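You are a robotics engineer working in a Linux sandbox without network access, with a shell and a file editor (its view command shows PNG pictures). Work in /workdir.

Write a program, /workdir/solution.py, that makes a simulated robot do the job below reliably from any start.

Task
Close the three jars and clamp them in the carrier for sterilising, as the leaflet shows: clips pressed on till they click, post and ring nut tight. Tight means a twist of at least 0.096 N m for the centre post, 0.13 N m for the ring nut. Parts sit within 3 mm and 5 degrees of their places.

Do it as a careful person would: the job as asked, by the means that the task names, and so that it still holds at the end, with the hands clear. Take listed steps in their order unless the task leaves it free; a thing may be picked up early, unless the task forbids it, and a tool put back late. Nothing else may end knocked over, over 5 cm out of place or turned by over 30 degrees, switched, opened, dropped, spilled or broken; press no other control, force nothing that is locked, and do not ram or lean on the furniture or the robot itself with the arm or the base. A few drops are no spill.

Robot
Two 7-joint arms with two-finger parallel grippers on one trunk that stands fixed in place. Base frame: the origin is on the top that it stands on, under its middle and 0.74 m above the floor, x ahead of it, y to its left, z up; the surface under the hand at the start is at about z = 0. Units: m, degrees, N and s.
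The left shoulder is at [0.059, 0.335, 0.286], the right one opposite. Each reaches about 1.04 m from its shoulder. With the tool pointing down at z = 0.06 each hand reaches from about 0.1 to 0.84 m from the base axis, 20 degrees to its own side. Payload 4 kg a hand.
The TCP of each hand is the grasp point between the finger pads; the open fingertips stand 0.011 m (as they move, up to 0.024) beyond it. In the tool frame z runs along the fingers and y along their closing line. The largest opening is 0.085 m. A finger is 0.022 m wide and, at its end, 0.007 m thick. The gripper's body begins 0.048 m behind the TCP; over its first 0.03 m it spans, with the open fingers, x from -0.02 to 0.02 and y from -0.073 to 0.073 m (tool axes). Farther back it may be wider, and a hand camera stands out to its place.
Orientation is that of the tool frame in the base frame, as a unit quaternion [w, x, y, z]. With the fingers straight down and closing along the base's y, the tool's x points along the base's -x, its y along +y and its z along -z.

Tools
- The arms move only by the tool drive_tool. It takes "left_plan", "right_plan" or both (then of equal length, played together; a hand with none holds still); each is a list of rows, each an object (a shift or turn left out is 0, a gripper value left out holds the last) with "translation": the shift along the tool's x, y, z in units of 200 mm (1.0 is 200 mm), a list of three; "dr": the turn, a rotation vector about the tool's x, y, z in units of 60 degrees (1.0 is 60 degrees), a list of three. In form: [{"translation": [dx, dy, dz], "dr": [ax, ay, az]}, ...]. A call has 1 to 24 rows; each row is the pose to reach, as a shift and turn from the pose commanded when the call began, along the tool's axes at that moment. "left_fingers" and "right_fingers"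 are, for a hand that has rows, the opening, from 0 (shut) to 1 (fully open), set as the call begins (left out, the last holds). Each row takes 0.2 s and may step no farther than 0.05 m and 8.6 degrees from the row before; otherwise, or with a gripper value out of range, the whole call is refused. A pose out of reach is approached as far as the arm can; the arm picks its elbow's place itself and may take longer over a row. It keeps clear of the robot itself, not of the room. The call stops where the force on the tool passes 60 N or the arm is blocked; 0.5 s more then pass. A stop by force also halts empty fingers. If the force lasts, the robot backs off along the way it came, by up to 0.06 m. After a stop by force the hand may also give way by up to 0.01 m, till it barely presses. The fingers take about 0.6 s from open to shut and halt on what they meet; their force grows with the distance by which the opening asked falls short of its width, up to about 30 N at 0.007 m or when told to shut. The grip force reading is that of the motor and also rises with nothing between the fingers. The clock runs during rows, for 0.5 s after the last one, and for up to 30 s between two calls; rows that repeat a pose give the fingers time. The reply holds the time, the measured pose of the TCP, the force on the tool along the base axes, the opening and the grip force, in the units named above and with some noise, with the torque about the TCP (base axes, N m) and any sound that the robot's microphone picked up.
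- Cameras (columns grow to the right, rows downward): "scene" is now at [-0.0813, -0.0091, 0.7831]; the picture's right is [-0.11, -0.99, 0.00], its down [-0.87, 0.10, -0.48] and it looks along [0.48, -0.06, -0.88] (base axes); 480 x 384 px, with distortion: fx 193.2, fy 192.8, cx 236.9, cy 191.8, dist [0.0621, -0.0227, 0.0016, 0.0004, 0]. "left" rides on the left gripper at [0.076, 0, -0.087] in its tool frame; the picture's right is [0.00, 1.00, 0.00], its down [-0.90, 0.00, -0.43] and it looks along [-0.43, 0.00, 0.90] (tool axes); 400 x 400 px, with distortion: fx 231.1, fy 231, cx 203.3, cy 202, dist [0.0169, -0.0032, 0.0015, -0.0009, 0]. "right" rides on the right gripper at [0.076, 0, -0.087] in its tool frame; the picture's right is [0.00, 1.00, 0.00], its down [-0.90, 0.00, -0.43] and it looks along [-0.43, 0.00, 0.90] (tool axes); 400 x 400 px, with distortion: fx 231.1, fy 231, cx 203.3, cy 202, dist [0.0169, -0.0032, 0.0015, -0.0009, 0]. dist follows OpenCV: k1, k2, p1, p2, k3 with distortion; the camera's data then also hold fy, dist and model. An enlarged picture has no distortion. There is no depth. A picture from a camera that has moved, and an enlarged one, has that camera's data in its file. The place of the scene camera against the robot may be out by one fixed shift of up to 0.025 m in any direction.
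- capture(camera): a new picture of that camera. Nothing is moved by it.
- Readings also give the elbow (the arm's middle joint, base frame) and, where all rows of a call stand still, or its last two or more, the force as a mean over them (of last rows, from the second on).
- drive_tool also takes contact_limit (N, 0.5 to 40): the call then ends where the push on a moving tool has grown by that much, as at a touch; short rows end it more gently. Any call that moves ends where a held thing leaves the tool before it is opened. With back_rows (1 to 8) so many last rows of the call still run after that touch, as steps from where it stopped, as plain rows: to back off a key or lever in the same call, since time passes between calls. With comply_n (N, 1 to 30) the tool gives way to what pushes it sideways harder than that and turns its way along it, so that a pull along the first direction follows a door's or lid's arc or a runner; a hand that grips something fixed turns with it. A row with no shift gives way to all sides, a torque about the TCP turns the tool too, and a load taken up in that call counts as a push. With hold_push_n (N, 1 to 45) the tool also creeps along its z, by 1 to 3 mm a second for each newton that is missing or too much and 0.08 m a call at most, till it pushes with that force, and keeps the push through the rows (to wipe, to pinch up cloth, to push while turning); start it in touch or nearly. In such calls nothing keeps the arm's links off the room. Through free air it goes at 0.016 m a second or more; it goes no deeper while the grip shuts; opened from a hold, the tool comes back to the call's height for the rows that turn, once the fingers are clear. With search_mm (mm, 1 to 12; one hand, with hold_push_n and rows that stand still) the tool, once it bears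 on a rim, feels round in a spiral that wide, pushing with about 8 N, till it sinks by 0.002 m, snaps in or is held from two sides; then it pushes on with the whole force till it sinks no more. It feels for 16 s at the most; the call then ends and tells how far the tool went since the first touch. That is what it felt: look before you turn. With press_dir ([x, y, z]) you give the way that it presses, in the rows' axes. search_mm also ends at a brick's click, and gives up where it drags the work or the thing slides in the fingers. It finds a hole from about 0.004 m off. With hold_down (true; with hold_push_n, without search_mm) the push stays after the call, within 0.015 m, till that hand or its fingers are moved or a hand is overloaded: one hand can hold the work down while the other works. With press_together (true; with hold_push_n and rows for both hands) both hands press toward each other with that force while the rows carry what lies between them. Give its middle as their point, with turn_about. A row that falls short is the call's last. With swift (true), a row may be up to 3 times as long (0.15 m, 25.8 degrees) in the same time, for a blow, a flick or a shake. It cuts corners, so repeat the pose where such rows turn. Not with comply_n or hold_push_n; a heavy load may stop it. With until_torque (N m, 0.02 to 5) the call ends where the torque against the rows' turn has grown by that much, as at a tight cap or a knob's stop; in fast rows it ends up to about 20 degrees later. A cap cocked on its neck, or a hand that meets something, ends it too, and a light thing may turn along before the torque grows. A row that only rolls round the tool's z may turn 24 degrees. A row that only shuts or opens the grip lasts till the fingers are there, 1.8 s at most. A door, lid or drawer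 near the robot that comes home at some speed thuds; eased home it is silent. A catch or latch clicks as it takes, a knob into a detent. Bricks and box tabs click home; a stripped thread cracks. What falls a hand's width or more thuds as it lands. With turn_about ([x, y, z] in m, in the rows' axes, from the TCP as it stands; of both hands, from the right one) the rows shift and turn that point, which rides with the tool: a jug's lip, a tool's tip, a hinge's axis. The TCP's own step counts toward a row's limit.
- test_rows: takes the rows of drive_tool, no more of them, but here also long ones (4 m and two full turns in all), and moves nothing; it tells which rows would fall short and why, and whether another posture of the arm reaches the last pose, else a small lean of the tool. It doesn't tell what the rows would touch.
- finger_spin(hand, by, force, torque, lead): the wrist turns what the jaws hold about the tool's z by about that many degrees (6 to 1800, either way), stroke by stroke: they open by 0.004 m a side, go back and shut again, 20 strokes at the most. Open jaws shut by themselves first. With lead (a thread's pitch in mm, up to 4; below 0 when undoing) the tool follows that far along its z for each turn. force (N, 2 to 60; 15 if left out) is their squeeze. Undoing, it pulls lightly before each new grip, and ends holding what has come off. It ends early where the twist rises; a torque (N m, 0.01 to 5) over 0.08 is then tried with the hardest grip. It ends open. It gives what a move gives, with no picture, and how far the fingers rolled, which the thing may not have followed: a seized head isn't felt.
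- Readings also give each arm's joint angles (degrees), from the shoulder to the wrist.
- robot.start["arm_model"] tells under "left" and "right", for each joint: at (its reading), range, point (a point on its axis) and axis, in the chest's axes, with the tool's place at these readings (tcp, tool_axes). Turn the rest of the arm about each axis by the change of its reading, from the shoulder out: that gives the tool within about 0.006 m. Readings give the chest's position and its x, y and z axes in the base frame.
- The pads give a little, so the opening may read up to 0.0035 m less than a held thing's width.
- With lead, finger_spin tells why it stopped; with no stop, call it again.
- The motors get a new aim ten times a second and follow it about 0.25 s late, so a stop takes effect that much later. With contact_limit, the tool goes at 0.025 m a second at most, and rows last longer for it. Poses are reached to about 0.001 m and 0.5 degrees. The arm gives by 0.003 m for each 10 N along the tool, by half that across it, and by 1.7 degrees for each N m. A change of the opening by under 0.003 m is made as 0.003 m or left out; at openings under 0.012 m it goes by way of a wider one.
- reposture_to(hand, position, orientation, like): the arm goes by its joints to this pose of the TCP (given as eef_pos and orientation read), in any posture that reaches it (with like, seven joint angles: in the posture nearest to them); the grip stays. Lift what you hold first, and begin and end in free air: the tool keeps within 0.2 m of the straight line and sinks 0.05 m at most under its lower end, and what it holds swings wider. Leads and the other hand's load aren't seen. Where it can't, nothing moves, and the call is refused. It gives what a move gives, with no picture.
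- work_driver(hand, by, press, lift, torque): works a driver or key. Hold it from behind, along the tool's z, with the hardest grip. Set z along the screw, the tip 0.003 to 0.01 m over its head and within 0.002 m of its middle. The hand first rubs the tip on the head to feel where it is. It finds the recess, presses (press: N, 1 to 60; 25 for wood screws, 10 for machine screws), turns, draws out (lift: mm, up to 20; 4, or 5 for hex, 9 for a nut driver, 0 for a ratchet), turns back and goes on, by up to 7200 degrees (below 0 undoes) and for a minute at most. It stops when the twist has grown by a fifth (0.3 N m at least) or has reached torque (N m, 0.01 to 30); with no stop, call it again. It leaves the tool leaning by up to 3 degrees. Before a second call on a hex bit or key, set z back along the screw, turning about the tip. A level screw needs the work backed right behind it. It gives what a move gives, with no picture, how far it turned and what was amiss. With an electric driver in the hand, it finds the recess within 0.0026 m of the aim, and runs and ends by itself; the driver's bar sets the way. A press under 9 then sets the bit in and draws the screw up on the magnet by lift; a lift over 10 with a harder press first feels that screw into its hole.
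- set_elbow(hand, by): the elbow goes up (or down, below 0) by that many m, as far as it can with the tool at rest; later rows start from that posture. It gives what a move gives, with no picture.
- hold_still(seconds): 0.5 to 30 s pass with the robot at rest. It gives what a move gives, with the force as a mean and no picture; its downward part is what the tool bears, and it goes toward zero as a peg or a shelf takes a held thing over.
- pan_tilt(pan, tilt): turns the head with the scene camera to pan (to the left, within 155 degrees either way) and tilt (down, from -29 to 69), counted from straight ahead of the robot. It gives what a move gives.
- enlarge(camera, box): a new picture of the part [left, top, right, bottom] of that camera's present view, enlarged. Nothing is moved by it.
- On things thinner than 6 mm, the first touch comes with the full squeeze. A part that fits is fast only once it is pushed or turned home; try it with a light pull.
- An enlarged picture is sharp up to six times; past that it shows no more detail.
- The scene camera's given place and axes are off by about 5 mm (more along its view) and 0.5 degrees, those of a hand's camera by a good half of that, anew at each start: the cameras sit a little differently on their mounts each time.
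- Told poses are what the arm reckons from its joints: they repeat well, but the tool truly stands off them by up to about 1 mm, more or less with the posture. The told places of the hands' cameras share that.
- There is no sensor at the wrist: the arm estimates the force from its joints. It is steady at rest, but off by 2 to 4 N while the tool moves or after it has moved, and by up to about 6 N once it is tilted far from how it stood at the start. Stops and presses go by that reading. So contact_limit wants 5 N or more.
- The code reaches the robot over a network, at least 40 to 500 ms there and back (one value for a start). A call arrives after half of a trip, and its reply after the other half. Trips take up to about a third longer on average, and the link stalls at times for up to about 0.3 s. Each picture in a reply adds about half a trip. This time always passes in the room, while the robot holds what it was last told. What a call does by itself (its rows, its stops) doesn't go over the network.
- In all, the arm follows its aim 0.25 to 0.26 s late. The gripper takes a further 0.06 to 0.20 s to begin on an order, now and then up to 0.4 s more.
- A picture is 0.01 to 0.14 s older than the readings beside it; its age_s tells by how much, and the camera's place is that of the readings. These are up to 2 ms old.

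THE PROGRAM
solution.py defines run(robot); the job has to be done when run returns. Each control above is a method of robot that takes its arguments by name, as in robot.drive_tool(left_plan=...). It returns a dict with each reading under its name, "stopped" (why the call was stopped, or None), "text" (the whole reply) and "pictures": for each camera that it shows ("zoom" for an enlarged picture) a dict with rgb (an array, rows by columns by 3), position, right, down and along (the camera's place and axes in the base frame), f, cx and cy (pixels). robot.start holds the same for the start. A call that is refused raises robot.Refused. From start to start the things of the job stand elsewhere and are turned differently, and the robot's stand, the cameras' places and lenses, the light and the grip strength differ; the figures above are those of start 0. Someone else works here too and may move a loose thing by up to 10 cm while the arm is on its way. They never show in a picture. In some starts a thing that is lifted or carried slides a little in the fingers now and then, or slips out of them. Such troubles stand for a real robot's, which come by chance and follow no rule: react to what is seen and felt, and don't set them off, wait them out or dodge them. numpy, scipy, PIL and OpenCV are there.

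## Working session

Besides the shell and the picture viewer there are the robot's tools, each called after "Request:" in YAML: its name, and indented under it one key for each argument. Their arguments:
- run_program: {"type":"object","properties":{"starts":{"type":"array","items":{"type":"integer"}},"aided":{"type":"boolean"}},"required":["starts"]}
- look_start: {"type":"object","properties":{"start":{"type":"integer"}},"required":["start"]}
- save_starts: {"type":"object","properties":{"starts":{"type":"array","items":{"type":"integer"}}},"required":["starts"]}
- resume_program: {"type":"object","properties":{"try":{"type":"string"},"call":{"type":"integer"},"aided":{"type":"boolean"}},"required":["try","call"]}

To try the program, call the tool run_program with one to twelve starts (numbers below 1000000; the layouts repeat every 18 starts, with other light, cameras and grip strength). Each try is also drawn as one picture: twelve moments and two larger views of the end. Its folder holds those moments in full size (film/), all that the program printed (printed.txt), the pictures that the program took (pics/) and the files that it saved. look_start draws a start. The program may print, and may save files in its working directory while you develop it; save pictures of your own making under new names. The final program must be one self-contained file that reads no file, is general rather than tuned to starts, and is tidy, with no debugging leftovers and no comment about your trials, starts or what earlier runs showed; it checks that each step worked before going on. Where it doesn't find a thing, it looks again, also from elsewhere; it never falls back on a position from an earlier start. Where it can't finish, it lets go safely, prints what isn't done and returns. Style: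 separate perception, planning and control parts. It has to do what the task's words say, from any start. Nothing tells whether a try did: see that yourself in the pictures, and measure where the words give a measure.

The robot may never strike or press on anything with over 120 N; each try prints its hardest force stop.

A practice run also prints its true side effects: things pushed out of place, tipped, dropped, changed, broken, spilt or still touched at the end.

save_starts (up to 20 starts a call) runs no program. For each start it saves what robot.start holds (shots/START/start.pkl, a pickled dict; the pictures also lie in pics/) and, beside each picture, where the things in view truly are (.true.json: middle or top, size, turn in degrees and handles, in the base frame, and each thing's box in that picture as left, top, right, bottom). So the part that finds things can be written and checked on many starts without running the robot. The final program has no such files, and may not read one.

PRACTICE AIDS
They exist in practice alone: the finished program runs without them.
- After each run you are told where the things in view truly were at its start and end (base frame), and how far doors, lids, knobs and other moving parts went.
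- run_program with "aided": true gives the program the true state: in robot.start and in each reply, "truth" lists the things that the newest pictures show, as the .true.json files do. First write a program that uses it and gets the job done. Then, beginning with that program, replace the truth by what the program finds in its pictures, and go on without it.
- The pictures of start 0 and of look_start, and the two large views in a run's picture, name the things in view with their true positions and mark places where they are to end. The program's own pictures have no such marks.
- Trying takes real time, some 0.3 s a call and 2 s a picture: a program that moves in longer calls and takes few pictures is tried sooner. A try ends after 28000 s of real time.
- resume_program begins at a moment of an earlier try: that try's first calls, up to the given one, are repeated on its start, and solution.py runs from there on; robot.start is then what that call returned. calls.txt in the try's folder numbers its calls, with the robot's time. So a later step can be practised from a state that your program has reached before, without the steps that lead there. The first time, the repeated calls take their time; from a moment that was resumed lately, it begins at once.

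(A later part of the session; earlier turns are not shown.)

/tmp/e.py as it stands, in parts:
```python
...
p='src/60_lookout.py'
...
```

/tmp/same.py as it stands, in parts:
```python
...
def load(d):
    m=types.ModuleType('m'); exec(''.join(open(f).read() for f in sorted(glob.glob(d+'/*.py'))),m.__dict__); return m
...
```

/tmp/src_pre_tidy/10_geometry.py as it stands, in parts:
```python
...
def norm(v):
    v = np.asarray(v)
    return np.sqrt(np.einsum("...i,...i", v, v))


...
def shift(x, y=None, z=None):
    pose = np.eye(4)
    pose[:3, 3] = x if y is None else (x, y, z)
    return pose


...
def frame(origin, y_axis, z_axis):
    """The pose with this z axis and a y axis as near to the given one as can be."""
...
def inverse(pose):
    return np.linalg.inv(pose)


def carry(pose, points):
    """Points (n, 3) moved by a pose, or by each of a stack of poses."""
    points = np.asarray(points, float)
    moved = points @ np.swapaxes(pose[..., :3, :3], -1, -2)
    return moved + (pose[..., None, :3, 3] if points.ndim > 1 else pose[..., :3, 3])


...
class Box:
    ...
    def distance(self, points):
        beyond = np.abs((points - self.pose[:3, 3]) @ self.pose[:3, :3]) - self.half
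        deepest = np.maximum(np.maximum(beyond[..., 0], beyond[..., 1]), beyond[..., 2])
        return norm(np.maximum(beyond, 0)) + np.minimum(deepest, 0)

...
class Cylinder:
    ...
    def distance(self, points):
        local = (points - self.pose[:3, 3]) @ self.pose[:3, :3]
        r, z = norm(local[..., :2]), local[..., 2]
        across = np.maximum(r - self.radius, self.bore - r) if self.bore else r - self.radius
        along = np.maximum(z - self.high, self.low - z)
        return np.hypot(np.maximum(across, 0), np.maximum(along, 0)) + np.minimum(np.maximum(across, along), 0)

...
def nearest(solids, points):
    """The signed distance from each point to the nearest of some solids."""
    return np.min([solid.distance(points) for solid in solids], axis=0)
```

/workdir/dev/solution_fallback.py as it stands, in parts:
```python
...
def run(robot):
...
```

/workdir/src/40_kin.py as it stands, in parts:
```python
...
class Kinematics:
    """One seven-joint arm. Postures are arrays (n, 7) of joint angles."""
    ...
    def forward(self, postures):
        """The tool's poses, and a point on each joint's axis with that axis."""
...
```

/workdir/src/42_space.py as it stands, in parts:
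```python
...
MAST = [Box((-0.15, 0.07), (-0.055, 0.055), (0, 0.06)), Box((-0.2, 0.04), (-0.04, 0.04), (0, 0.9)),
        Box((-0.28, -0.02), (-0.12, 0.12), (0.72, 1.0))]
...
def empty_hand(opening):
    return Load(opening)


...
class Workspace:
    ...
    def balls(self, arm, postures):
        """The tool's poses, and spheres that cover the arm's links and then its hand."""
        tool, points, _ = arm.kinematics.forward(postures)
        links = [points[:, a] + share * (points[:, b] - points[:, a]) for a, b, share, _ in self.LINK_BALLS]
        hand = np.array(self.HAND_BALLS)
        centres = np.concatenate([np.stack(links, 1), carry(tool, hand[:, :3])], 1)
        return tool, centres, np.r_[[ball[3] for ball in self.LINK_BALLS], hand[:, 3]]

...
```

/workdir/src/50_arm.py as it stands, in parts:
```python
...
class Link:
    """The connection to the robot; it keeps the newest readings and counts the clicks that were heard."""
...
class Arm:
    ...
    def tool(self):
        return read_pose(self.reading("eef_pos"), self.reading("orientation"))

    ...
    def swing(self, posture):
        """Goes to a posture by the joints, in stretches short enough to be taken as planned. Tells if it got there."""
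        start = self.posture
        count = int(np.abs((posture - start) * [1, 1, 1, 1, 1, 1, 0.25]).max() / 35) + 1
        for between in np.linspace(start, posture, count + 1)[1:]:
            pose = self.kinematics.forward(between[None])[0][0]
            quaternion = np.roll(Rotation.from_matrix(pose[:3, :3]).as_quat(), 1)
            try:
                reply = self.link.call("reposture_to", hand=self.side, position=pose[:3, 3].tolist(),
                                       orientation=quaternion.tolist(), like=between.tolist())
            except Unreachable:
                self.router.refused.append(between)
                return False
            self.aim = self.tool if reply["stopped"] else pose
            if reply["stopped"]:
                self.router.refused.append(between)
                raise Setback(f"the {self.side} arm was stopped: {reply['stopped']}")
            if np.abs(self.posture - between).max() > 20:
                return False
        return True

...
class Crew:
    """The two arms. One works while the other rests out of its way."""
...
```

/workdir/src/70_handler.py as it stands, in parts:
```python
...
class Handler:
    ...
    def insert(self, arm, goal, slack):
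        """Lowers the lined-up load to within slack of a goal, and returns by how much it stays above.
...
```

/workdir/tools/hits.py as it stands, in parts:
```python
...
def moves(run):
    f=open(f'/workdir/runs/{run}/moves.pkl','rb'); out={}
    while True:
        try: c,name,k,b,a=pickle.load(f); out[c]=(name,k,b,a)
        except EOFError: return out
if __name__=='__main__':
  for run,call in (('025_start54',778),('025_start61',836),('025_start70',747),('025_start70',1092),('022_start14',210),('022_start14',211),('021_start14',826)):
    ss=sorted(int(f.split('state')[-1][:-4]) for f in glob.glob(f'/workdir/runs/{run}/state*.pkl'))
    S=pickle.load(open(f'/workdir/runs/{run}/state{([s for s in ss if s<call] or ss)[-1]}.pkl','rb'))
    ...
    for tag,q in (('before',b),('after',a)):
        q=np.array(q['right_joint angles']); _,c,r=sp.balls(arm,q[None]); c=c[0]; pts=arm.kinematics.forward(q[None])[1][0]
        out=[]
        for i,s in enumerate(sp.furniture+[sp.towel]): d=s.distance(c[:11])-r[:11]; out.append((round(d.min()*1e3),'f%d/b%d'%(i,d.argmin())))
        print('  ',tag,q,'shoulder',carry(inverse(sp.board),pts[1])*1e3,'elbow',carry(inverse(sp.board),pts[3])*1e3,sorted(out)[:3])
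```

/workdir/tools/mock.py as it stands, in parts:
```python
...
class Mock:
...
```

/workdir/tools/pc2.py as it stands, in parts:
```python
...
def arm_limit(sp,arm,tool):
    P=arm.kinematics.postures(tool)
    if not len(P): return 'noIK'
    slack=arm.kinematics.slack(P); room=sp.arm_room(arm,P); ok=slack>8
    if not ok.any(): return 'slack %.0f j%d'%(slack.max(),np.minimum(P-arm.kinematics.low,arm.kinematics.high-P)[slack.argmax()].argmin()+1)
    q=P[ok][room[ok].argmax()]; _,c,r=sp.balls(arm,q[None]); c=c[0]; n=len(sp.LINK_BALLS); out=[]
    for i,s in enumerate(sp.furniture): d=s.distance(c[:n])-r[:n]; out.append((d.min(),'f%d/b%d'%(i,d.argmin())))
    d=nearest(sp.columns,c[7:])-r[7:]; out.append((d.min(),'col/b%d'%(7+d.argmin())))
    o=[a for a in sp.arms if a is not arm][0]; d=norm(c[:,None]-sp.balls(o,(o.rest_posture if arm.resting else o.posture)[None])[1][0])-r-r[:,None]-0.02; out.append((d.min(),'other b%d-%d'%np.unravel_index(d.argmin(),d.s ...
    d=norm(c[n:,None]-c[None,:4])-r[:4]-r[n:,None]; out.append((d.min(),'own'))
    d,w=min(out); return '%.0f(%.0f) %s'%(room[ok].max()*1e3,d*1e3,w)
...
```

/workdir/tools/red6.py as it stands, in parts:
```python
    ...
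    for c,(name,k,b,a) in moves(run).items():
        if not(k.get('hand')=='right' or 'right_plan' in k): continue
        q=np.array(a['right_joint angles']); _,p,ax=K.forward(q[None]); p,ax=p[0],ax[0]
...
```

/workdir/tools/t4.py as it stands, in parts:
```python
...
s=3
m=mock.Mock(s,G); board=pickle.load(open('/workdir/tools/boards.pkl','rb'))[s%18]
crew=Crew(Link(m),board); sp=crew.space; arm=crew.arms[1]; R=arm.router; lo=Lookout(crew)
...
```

View /workdir/v/a.png

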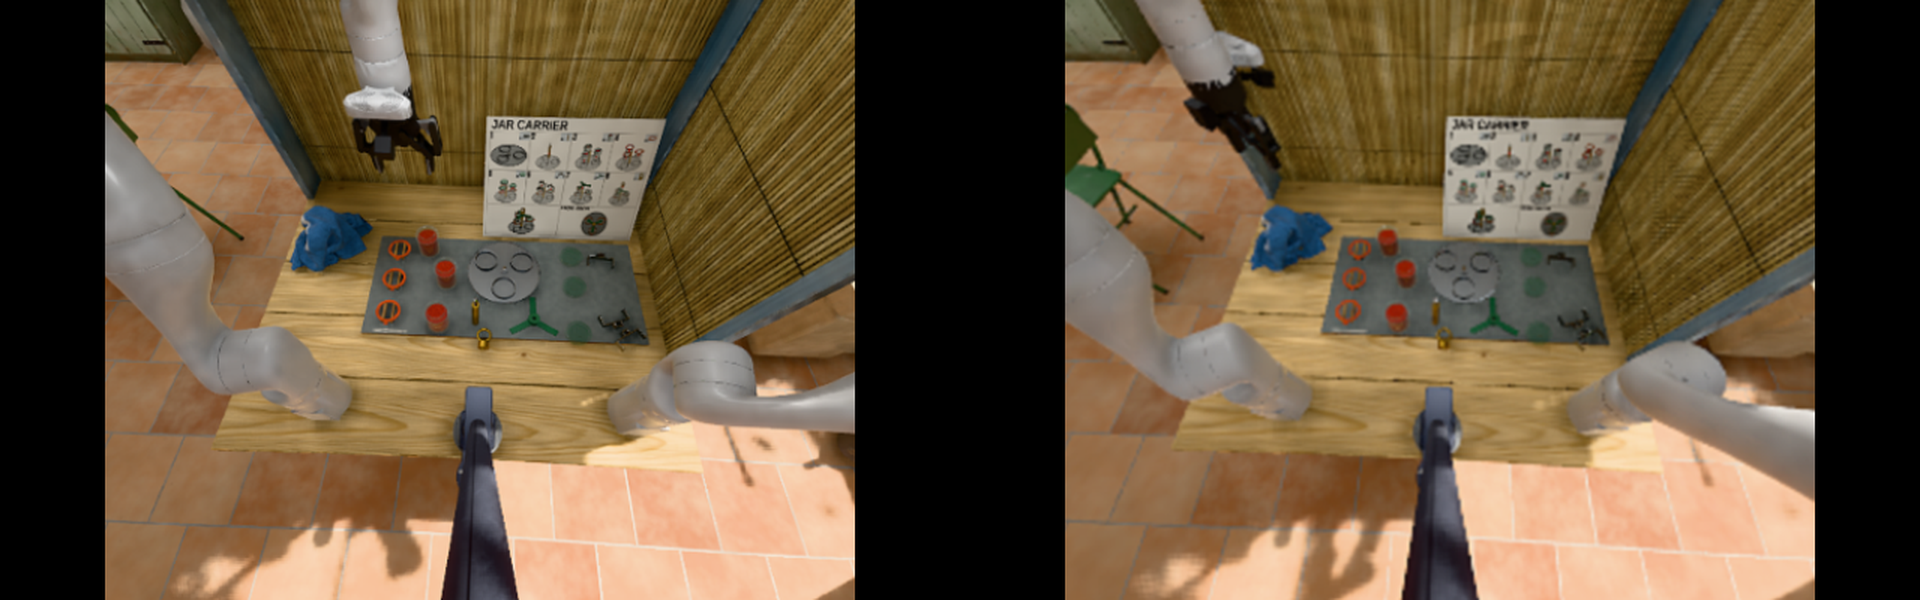

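```bash
cd /workdir/tools && export OMP_NUM_THREADS=1 && cat > /tmp/h72.py <<'EOF'
import sys; sys.path.insert(0,'/workdir/tools')
from hits import *
def report(run,calls):
    ss=sorted(int(f.split('state')[-1][:-4]) for f in glob.glob(f'/workdir/runs/{run}/state*.pkl'))
    S=pickle.load(open(f'/workdir/runs/{run}/state{ss[0]}.pkl','rb'))
    m=mock.Mock(int(run.split('start')[1])%18,G); crew=Crew(Link(m),S['board']); sp=crew.space; arm=crew.arms[1]
    arm.kinematics=Kinematics(S['model']['right'],shift(0,0,0.2859)); M=moves(run); B=inverse(sp.board)
    print(run,'shoulder',carry(B,arm.kinematics.shoulder)*1e3)
    for call in calls:
        if call not in M: continue
        name,k,b,a=M[call]
        if 'right_plan' not in k and k.get('hand')!='right': continue
        q=np.array(a['right_joint angles']); tool,c,r=sp.balls(arm,q[None]); c=c[0]; pts=arm.kinematics.forward(q[None])[1][0]
        out=[]; corners=carry(tool[0],empty_hand(0.085).corners)
        for i,s in enumerate(sp.furniture+[sp.towel]):
            d=s.distance(c[:11])-r[:11]; out.append((round(d.min()*1e3),'f%d/b%d'%(i,d.argmin()))); d=s.distance(corners); out.append((round(d.min()*1e3),'f%d/h%d'%(i,d.argmin()//8)))
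        print(call,name[:3],q.round(),'want',np.round(k.get('like',0)-q) if 'like' in k else '','\n     elbow',carry(B,pts[3])*1e3,'wrist',carry(B,pts[5])*1e3,'tcp',carry(B,tool[0,:3,3])*1e3,sorted(out)[:3],bool(a['stopped']))
np.set_printoptions(precision=0,suppress=True,linewidth=200)
if __name__=='__main__':
    print(np.array(moves('027_start72')[11][2]['right_joint angles']))
    report('027_start72',range(11,27)); 
EOF
python3 /tmp/h72.py
```

```text
[-102.   47. -109.   98.   44.   98.  173.]
027_start72 shoulder [-304. -281.  286.]
11 rep [-132.   61. -129.   75.   40.   95.  176.] want [ 5.  4. -8. -0.  8.  6. -7.] 
     elbow [-560. -539.  492.] wrist [-370. -677.  702.] tcp [-163. -667.  473.] [(68, 'f14/b1'), (107, 'f5/b0'), (111, 'f3/b0')] False
12 rep [-135.   40. -107.   76.   28.   82.  151.] want [-15.  45. -58. -23.  23.  22.  14.] 
     elbow [-501. -450.  614.] wrist [-281. -640.  735.] tcp [-123. -689.  474.] [(19, 'f6/b4'), (52, 'f14/b1'), (52, 'f7/b4')] True
13 rep [-154.   41. -105.   85.   -5.   90.   69.] want [-0. -0. -0.  0. -0. -0.  0.] 
     elbow [-553. -381.  609.] wrist [-379. -630.  689.] tcp [-167. -548.  479.] [(23, 'f6/b6'), (28, 'f14/h13'), (37, 'f7/b4')] False
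14 rep [-160.   37.  -85.   98.  -10.   83.   40.] want [ 0.  1. -1. -0.  1.  0. -1.] 
     elbow [-542. -350.  625.] wrist [-423. -637.  577.] tcp [-210. -556.  368.] [(25, 'f6/b4'), (38, 'f7/b4'), (47, 'f14/h13')] False
15 rep [-164.   33.  -64.  112.  -15.   77.   10.] want [-1.  2. -3. -0.  2. -1. -2.] 
     elbow [-524. -330.  641.] wrist [-486. -596.  477.] tcp [-260. -527.  278.] [(27, 'f6/b4'), (48, 'f7/b4'), (73, 'f14/h2')] False
16 rep [-161.   15.  -27.  110.   -6.   62.   27.] want [-3.  1. -4. -0.  1. -0. -2.] 
     elbow [-407. -304.  693.] wrist [-575. -509.  523.] tcp [-511. -533.  221.] [(22, 'f6/b5'), (79, 'f14/b4'), (83, 'f7/b6')] False
17 rep [-159.   16.   -2.   96.    9.   63.   75.] want [-2.  0. -2. -0.  1.  0. -1.] 
     elbow [-412. -311.  691.] wrist [-680. -431.  577.] tcp [-724. -408.  271.] [(23, 'f6/b4'), (40, 'f7/b6'), (78, 'f14/b4')] False
18 rep [-159.   17.   20.   82.   24.   64.  121.] want [-2. -0. -2.  0.  1.  0. -1.] 
     elbow [-422. -314.  688.] wrist [-734. -323.  648.] tcp [-839. -187.  390.] [(21, 'f6/b4'), (49, 'f7/b6'), (78, 'f14/b1')] False
19 rep [-151.   -9.   22.   67.   31.   85.  131.] want [-6.  1. -4. -0. -2. -0.  1.] 
     elbow [-251. -239.  702.] wrist [-518. -272.  865.] tcp [-699. -151.  645.] [(55, 'f2/h14'), (68, 'f5/b4'), (83, 'f3/b4')] False
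20 rep [-141.  -32.   13.   72.   20.   85.  122.] want [-5.  1.  0. -0. -4. -1.  3.] 
     elbow [-134. -131.  643.] wrist [-326. -209.  879.] tcp [-575. -248.  699.] [(25, 'f11/b8'), (76, 'f6/h3'), (78, 'f11/h1')] False
21 rep [-87. -42. -32.  76.  57. 113.  69.] want [-54. -12.  37.   1. -57. -29.  50.] 
     elbow [-328.    8.  596.] wrist [-152. -121.  823.] tcp [-386. -301.  731.] [(-65, 'f1/b4'), (63, 'f5/h3'), (64, 'f2/b4')] False
22 rep [-110.  -38.  -65.   68.   31.  111.   50.] want [-0.  1.  0.  0. -1. -0.  1.] 
     elbow [-224.  -24.  614.] wrist [  20. -133.  779.] tcp [-141. -362.  647.] [(-22, 'f4/h5'), (-14, 'f3/h5'), (8, 'f5/h5')] False
23 rep [-115.  -38.  -74.   66.   21.  111.   43.] want [-19.   5. -24.  -6. -17.  -2.  -9.] 
     elbow [-201.  -32.  614.] wrist [  59. -130.  761.] tcp [ -69. -358.  595.] [(-21, 'f4/h5'), (-12, 'f3/h6'), (15, 'f14/h6')] True
24 rep [-135.  -34.  -99.   59.   -1.  109.   30.] want [-2.  1. -3. -0.  1.  0. -1.] 
     elbow [-144.  -94.  631.] wrist [ 137. -187.  737.] tcp [  71. -341.  477.] [(-10, 'f3/h7'), (10, 'f4/h8'), (62, 'f4/b10')] False
25 rep [-155.  -29. -125.   52.  -25.  109.   18.] want [-2.  1. -6.  0.  3. -1. -2.] 
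     elbow [-121. -174.  651.] wrist [ 164. -263.  750.] tcp [ 163. -263.  441.] [(48, 'f3/h8'), (50, 'f4/h9'), (53, 'f4/b8')] False
26 dri [-155.  -29. -125.   52.  -25.  109.   18.] want  
     elbow [-120. -174.  651.] wrist [ 165. -262.  750.] tcp [ 164. -262.  440.] [(49, 'f3/h8'), (51, 'f4/h9'), (54, 'f4/b8')] False
```

```bash
cd /workdir/tools && export OMP_NUM_THREADS=1 && cat > dev6.py <<'EOF'
"""When does reposture_to end far from the posture asked for?"""
from hits import *
np.set_printoptions(precision=0,suppress=True,linewidth=220)
def collect():
    rows=[]
    for f in sorted(glob.glob('/workdir/runs/02*/moves.pkl')):
        run=f.split('/')[-2]; ss=sorted(glob.glob(f'/workdir/runs/{run}/state*.pkl'))
        if not ss: continue
        S=pickle.load(open(ss[0],'rb'))
        for c,(name,k,b,a) in moves(run).items():
            if name=='reposture_to' and 'like' in k:
                h=k['hand']; o='left' if h=='right' else 'right'
                rows.append(dict(run=run,c=c,h=h,like=np.array(k['like']),q0=np.array(b[h+'_joint angles']),q1=np.array(a[h+'_joint angles']),qo=np.array(a[o+'_joint angles']),stopped=bool(a['stopped']),board=S['board']))
    return rows
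if __name__=='__main__':
    R=collect(); pickle.dump(R,open('/tmp/repos.pkl','wb')); print(len(R))
    m=mock.Mock(0,G); crew=Crew(Link(m),R[0]['board']); sp=crew.space; A={a.side:a for a in crew.arms}
    print(A['right'].kinematics.low,A['right'].kinematics.high)
    for r in R:
        a=A[r['h']]; o=A['left' if r['h']=='right' else 'right']; K_=a.kinematics
        _,c,rad=sp.balls(a,r['like'][None]); c=c[0]; r['mast']=[(s.distance(c)-rad).min()*1e3 for s in MAST]
        r['other']=(norm(c[:,None]-sp.balls(o,r['qo'][None])[1][0])-rad-rad[:,None]).min()*1e3
        r['col']=(nearest(sp.columns,c[7:])-rad[7:]).min()*1e3
        sl=np.minimum(r['like']-K_.low,K_.high-r['like']); r['slack'],r['j']=sl.min(),sl.argmin()+1
        r['dev']=np.abs(r['q1']-r['like']).max(); r['el']=norm(K_.forward(r['like'][None])[1][0,3]-K_.forward(r['q1'][None])[1][0,3])*1e3
    for r in sorted(R,key=lambda r:-r['el'])[:22]:
        print(r['run'][1:].replace('_start','/'),r['c'],r['h'][0],'el %.0f'%r['el'],r['like'],r['q1']-r['like'],'slack %.0f j%d'%(r['slack'],r['j']),'mast %.0f oth %.0f col %.0f'%(min(r['mast']),r['other'],r['col']),'STOP'*r['stopped'])
    el=np.array([r['el'] for r in R])
    for key,edges in (('slack',(0,10,13,16,20,25,30,40,99)),('other',(-99,30,50,80,120,999))):
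        v=np.array([r[key] for r in R]); print(key,[(a,int(((v>=a)&(v<b)).sum()),int((el[(v>=a)&(v<b)]>25).sum())) for a,b in zip(edges,edges[1:])])
    v=np.array([min(r['mast']) for r in R]); e=(-99,20,40,60,90,130,999); print('mast',[(a,int(((v>=a)&(v<b)).sum()),int((el[(v>=a)&(v<b)]>25).sum())) for a,b in zip(e,e[1:])])
    pickle.dump(R,open('/tmp/repos.pkl','wb'))
EOF
python3 dev6.py
```

```text
1027
[-175. -126. -175.    2. -175. -117. -175.] [175. 126. 175. 145. 175. 117. 175.]
27/72 12 r el 340 [-151.   85. -165.   52.   51.  104.  165.] [ 15. -45.  58.  23. -23. -22. -14.] slack 10 j3 mast 276 oth 618 col 361 STOP
27/72 21 r el 297 [-141.  -54.    5.   77.    0.   84.  118.] [ 54.  12. -37.  -1.  57.  29. -50.] slack 33 j6 mast 137 oth 357 col 333 
27/57 19 r el 234 [-147.  -42.    2.   86.   22.   38.  -25.] [ 50.   2.  -9.  -0.  58.  35. -33.] slack 28 j1 mast 151 oth 371 col 378 
27/55 778 r el 231 [-36. -40. -62. 120. -93. -44.  33.] [ 30.  29.  -4.  -0.  11. -43.   1.] slack 25 j4 mast 25 oth 315 col 227 
27/75 21 r el 181 [-124.  -79.  -32.  114.    8.   95.  112.] [ 19.  17. -20.  -0.   8.   7. -33.] slack 22 j6 mast 121 oth 187 col 32 
27/74 19 r el 147 [-128.  -50.   -5.   77.   25.   93.   95.] [ 26.   5. -15.  -0.  23.  16. -22.] slack 24 j6 mast 113 oth 315 col 311 
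27/75 14 r el 115 [-139.   96. -122.   55.    8.   92.  132.] [ -4. -15.  38.  -1. -34.   5.  21.] slack 25 j6 mast 295 oth 623 col 374 
27/75 13 r el 105 [-114.   96. -129.   72.   28.   98.  152.] [ -7. -13.  25.  -1. -20.  -5.  19.] slack 19 j6 mast 324 oth 648 col 269 
25/66 274 r el 86 [ 128.    7.   90.   78.   29.  107. -165.] [ -4.  12.  15.  -0. -12.  -6.  15.] slack 10 j6 mast 94 oth 237 col 250 
27/72 23 r el 86 [-134.  -33.  -97.   60.    4.  109.   34.] [19. -5. 24.  6. 17.  2.  9.] slack 8 j6 mast 133 oth 395 col 288 STOP
27/57 24 r el 62 [-117.  -55.  -52.  104.   77.   86.  -39.] [ 6.  7. -6. -0.  6. 11. -2.] slack 31 j6 mast 87 oth 234 col 288 
27/57 25 r el 49 [-123.  -65.  -80.  102.   62.   88.  -21.] [ 0.  7. -8.  0.  5.  8. -4.] slack 29 j6 mast 108 oth 218 col 279 
27/72 11 r el 47 [-126.   66. -137.   75.   48.  101.  169.] [-5. -4.  8.  0. -8. -6.  7.] slack 6 j7 mast 304 oth 638 col 275 
25/61 836 r el 37 [ -4.  31. -22. 114.  16.  60.  85.] [ -3.  -5.   5.   9.  -7. -17. -15.] slack 31 j4 mast 250 oth 461 col 166 STOP
27/75 20 r el 35 [-145.  -46.  -10.  113.   28.   92.  120.] [ 6.  1. -0. -0.  2.  3. -5.] slack 25 j6 mast 185 oth 349 col 92 
25/66 291 r el 35 [ 149.   15.  110.  129.  -19.   62. -166.] [-5.  5. -0. -0. -4.  3.  7.] slack 9 j7 mast 69 oth 298 col 44 
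25/66 289 r el 34 [ 148.   16.  110.  129.  -20.   62. -164.] [-4.  5.  0.  0. -4.  2.  6.] slack 11 j7 mast 64 oth 299 col 44 
25/66 281 r el 33 [ 151.   15.  123.  106.   12.   65. -166.] [-7.  4. -2.  0. -6. -1.  6.] slack 9 j7 mast 74 oth 270 col 166 
25/66 271 r el 32 [ 133.   17.  116.  122.  -14.   69. -151.] [-5.  4. -1. -0. -4.  2.  6.] slack 23 j4 mast 39 oth 343 col 50 
25/66 279 r el 31 [ 153.   17.  128.  106.   10.   65. -162.] [-8.  4. -2.  0. -6. -1.  6.] slack 13 j7 mast 71 oth 277 col 165 
25/66 295 r el 30 [ 145.   23.  119.  100.  -19.   73. -165.] [-4.  4.  1.  0. -5.  2.  5.] slack 10 j7 mast 34 oth 225 col 184 
25/66 1009 r el 29 [   4.   55. -115.  117.   42.  103.  -81.] [-2. -4.  3. -0. -1. -3.  4.] slack 14 j6 mast 102 oth 268 col 122 
slack [(0, 44, 5), (10, 75, 5), (13, 56, 1), (16, 85, 1), (20, 172, 6), (25, 185, 4), (30, 256, 4), (40, 154, 0)]
other [(-99, 2, 0), (30, 12, 0), (50, 41, 0), (80, 51, 0), (120, 921, 26)]
mast [(-99, 25, 0), (20, 55, 6), (40, 73, 0), (60, 150, 5), (90, 220, 6), (130, 504, 9)]
```

```bash
cd /workdir/tools && export OMP_NUM_THREADS=1 && cat > /tmp/d7.py <<'EOF'
import sys; sys.path.insert(0,'/workdir/tools')
from dev6 import *
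R=pickle.load(open('/tmp/repos.pkl','rb')); m=mock.Mock(0,G); KS=m.k
def feats(h,q):
    k=KS[h]; p=k.forward(q[None])[1][0]; e=p[3]-k.shoulder; w=p[5]-k.shoulder; F=frame(k.shoulder,Z,w)[:3,:3]
    s=1 if h=='left' else -1
    return np.degrees(np.arctan2(e@F[:,0],e@F[:,1]))*s,p[3]*1e3*[1,s,1],p[5]*1e3*[1,s,1]
for r in R: r['sw'],r['e'],r['w']=feats(r['h'],r['like']); r['sw1'],r['e1'],_=feats(r['h'],r['q1']); r['sw0']=feats(r['h'],r['q0'])[0]
for r in sorted(R,key=lambda r:-r['el'])[:15]:
    print(r['run'][1:].replace('_start','/'),r['c'],r['h'][0],'el %.0f swivel from %.0f want %.0f got %.0f'%(r['el'],r['sw0'],r['sw'],r['sw1']),'elbow',r['e'],'->',r['e1'],'wrist',r['w'],'STOP'*r['stopped'])
el=np.array([r['el'] for r in R])
for name,v,e in (('swivel',np.array([r['sw'] for r in R]),(-180,-90,-70,-55,-40,-20,0,20,40,55,70,90,180)),('elbow y',np.array([r['e'][1] for r in R]),(-99,50,100,130,160,200,250,300,500,999)),('elbow z',np.array([r['e'][2] for r in R]),(0,300,400,450,500,550,600,999))):
    print(name,[(a,int(((v>=a)&(v<b)).sum()),int((el[(v>=a)&(v<b)]>40).sum())) for a,b in zip(e,e[1:])])
print('wide swivels that went well'); 
for r in sorted([r for r in R if r['el']<40],key=lambda r:-abs(r['sw']))[:16]: print(r['run'][1:].replace('_start','/'),r['c'],r['h'][0],'el %.0f swivel from %.0f want %.0f got %.0f'%(r['el'],r['sw0'],r['sw'],r['sw1']),r['like'],'elbow',r['e'],'wrist',r['w'])
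EOF
python3 /tmp/d7.py
```

```text
27/72 12 r el 340 swivel from 109 want 163 got 68 elbow [-314.  520.  325.] -> [-137.  505.  614.] wrist [-434.  655.  582.] STOP
27/72 21 r el 297 swivel from 103 want 171 got -106 elbow [320. 111. 534.] -> [ 37.  47. 596.] wrist [212. 176. 822.] 
27/57 19 r el 234 swivel from 24 want 169 got -133 elbow [292. 170. 598.] -> [ 86.  61. 608.] wrist [107. 288. 824.] 
27/55 778 r el 231 swivel from -33 want -60 got -16 elbow [-167.  174.  605.] -> [-24. 330. 698.] wrist [134.  94. 562.] 
27/75 21 r el 181 swivel from -98 want -132 got -96 elbow [288. -16. 361.] -> [152. -33. 478.] wrist [321. 215. 572.] 
27/74 19 r el 147 swivel from 125 want -168 got -129 elbow [256.  72. 554.] -> [116.  33. 579.] wrist [192. 203. 833.] 
27/75 14 r el 115 swivel from 99 want 122 got 82 elbow [-266.  594.  250.] -> [-278.  569.  362.] wrist [-274.  883.  374.] 
27/75 13 r el 105 swivel from 107 want 127 got 99 elbow [-125.  706.  247.] -> [-164.  682.  341.] wrist [ 36. 906. 429.] 
25/66 274 r el 86 swivel from -42 want -15 got -38 elbow [ 33. 276. 703.] -> [ -8. 203. 682.] wrist [267.  76. 768.] 
27/72 23 r el 86 swivel from -77 want -54 got -72 elbow [211. 154. 637.] -> [163.  87. 614.] wrist [488. 254. 747.] STOP
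27/57 24 r el 62 swivel from -91 want -90 got -78 elbow [211.  17. 524.] -> [166.  32. 564.] wrist [351. 279. 628.] 
27/57 25 r el 49 swivel from -78 want -80 got -70 elbow [259.   1. 458.] -> [244.  18. 501.] wrist [473. 232. 474.] 
27/72 11 r el 47 swivel from 69 want 121 got 109 elbow [-180.  628.  463.] -> [-196.  594.  492.] wrist [ -5. 732. 703.] 
25/61 836 r el 37 swivel from 4 want 12 got 9 elbow [273. 352. 648.] -> [241. 360. 665.] wrist [443. 250. 405.] STOP
27/75 20 r el 35 swivel from 8 want -105 got -98 elbow [305. 150. 577.] -> [279. 126. 582.] wrist [105. 362. 694.] 
swivel [(-180, 10, 3), (-90, 14, 1), (-70, 11, 1), (-55, 70, 1), (-40, 199, 0), (-20, 338, 1), (0, 238, 0), (20, 57, 0), (40, 32, 0), (55, 18, 0), (70, 10, 0), (90, 30, 6)]
elbow y [(-99, 38, 3), (50, 68, 1), (100, 58, 1), (130, 66, 1), (160, 124, 2), (200, 203, 0), (250, 188, 1), (300, 252, 0), (500, 30, 4)]
elbow z [(0, 4, 2), (300, 14, 2), (400, 7, 0), (450, 26, 2), (500, 35, 2), (550, 96, 2), (600, 845, 3)]
wide swivels that went well
23/3 15 r el 4 swivel from 146 want 179 got -180 [-20. -39.   6.  12.   2.  36.  36.] elbow [-191.  243.  612.] wrist [-324.  194.  893.]
23/3 16 r el 1 swivel from -180 want -170 got -171 [ -9. -45.  -5.  36.  25.  62.  44.] elbow [-234.  286.  584.] wrist [-275.  257.  895.]
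25/65 14 r el 9 swivel from 145 want 154 got 156 [-164.  102. -155.   99.  -40.  104.  125.] elbow [-342.  425.  201.] wrist [-320.  549.  490.]
25/65 16 r el 21 swivel from 156 want 154 got 150 [-164.   85. -160.  110.  -43.   72.  123.] elbow [-347.  430.  328.] wrist [-191.  485.  595.]
23/3 17 r el 1 swivel from -171 want -150 got -151 [  1. -51. -15.  62.  47.  88.  52.] elbow [-267.  343.  551.] wrist [-216.  262.  850.]
25/65 17 r el 21 swivel from 150 want 147 got 151 [-164.   67. -162.  122.  -46.   41.  121.] elbow [-317.  417.  453.] wrist [-52. 421. 624.]
23/3 14 r el 1 swivel from 111 want 145 got 146 [-15. -42.  35.  14.  28.  52.  65.] elbow [-212.  266.  601.] wrist [-372.  265.  871.]
25/65 13 r el 6 swivel from 133 want 144 got 145 [-164.   95. -148.   98.  -11.  103.  102.] elbow [-348.  427.  251.] wrist [-287.  577.  520.]
25/65 12 r el 1 swivel from 122 want 133 got 133 [-164.   89. -140.   97.   18.  103.   78.] elbow [-350.  427.  301.] wrist [-253.  602.  544.]
27/74 20 r el 3 swivel from -129 want -125 got -124 [-102.  -55.  -38.   57.   41.  105.   74.] elbow [125. -11. 523.] wrist [293.  -1. 789.]
25/65 11 r el 9 swivel from 98 want 124 got 122 [-163.   83. -134.   96.   47.  104.   54.] elbow [-344.  434.  345.] wrist [-220.  626.  561.]
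27/74 18 r el 23 swivel from 14 want 119 got 125 [-132.  -37.   15.   76.   20.   97.   87.] elbow [225. 139. 623.] wrist [ 45. 232. 863.]
23/3 18 r el 4 swivel from -151 want -119 got -119 [ -3. -43. -16.  86.  26.  94.  25.] elbow [-227.  322.  594.] wrist [-19. 239. 814.]
23/3 13 r el 2 swivel from 80 want 112 got 111 [ -9. -45.  64.  16.  54.  69.  94.] elbow [-231.  294.  588.] wrist [-423.  339.  833.]
27/75 12 r el 11 swivel from 84 want 110 got 107 [ -96.   87. -114.   70.   56.  107.  169.] elbow [  2. 746. 310.] wrist [258. 873. 441.]
27/75 20 r el 35 swivel from 8 want -105 got -98 [-145.  -46.  -10.  113.   28.   92.  120.] elbow [305. 150. 577.] wrist [105. 362. 694.]
```

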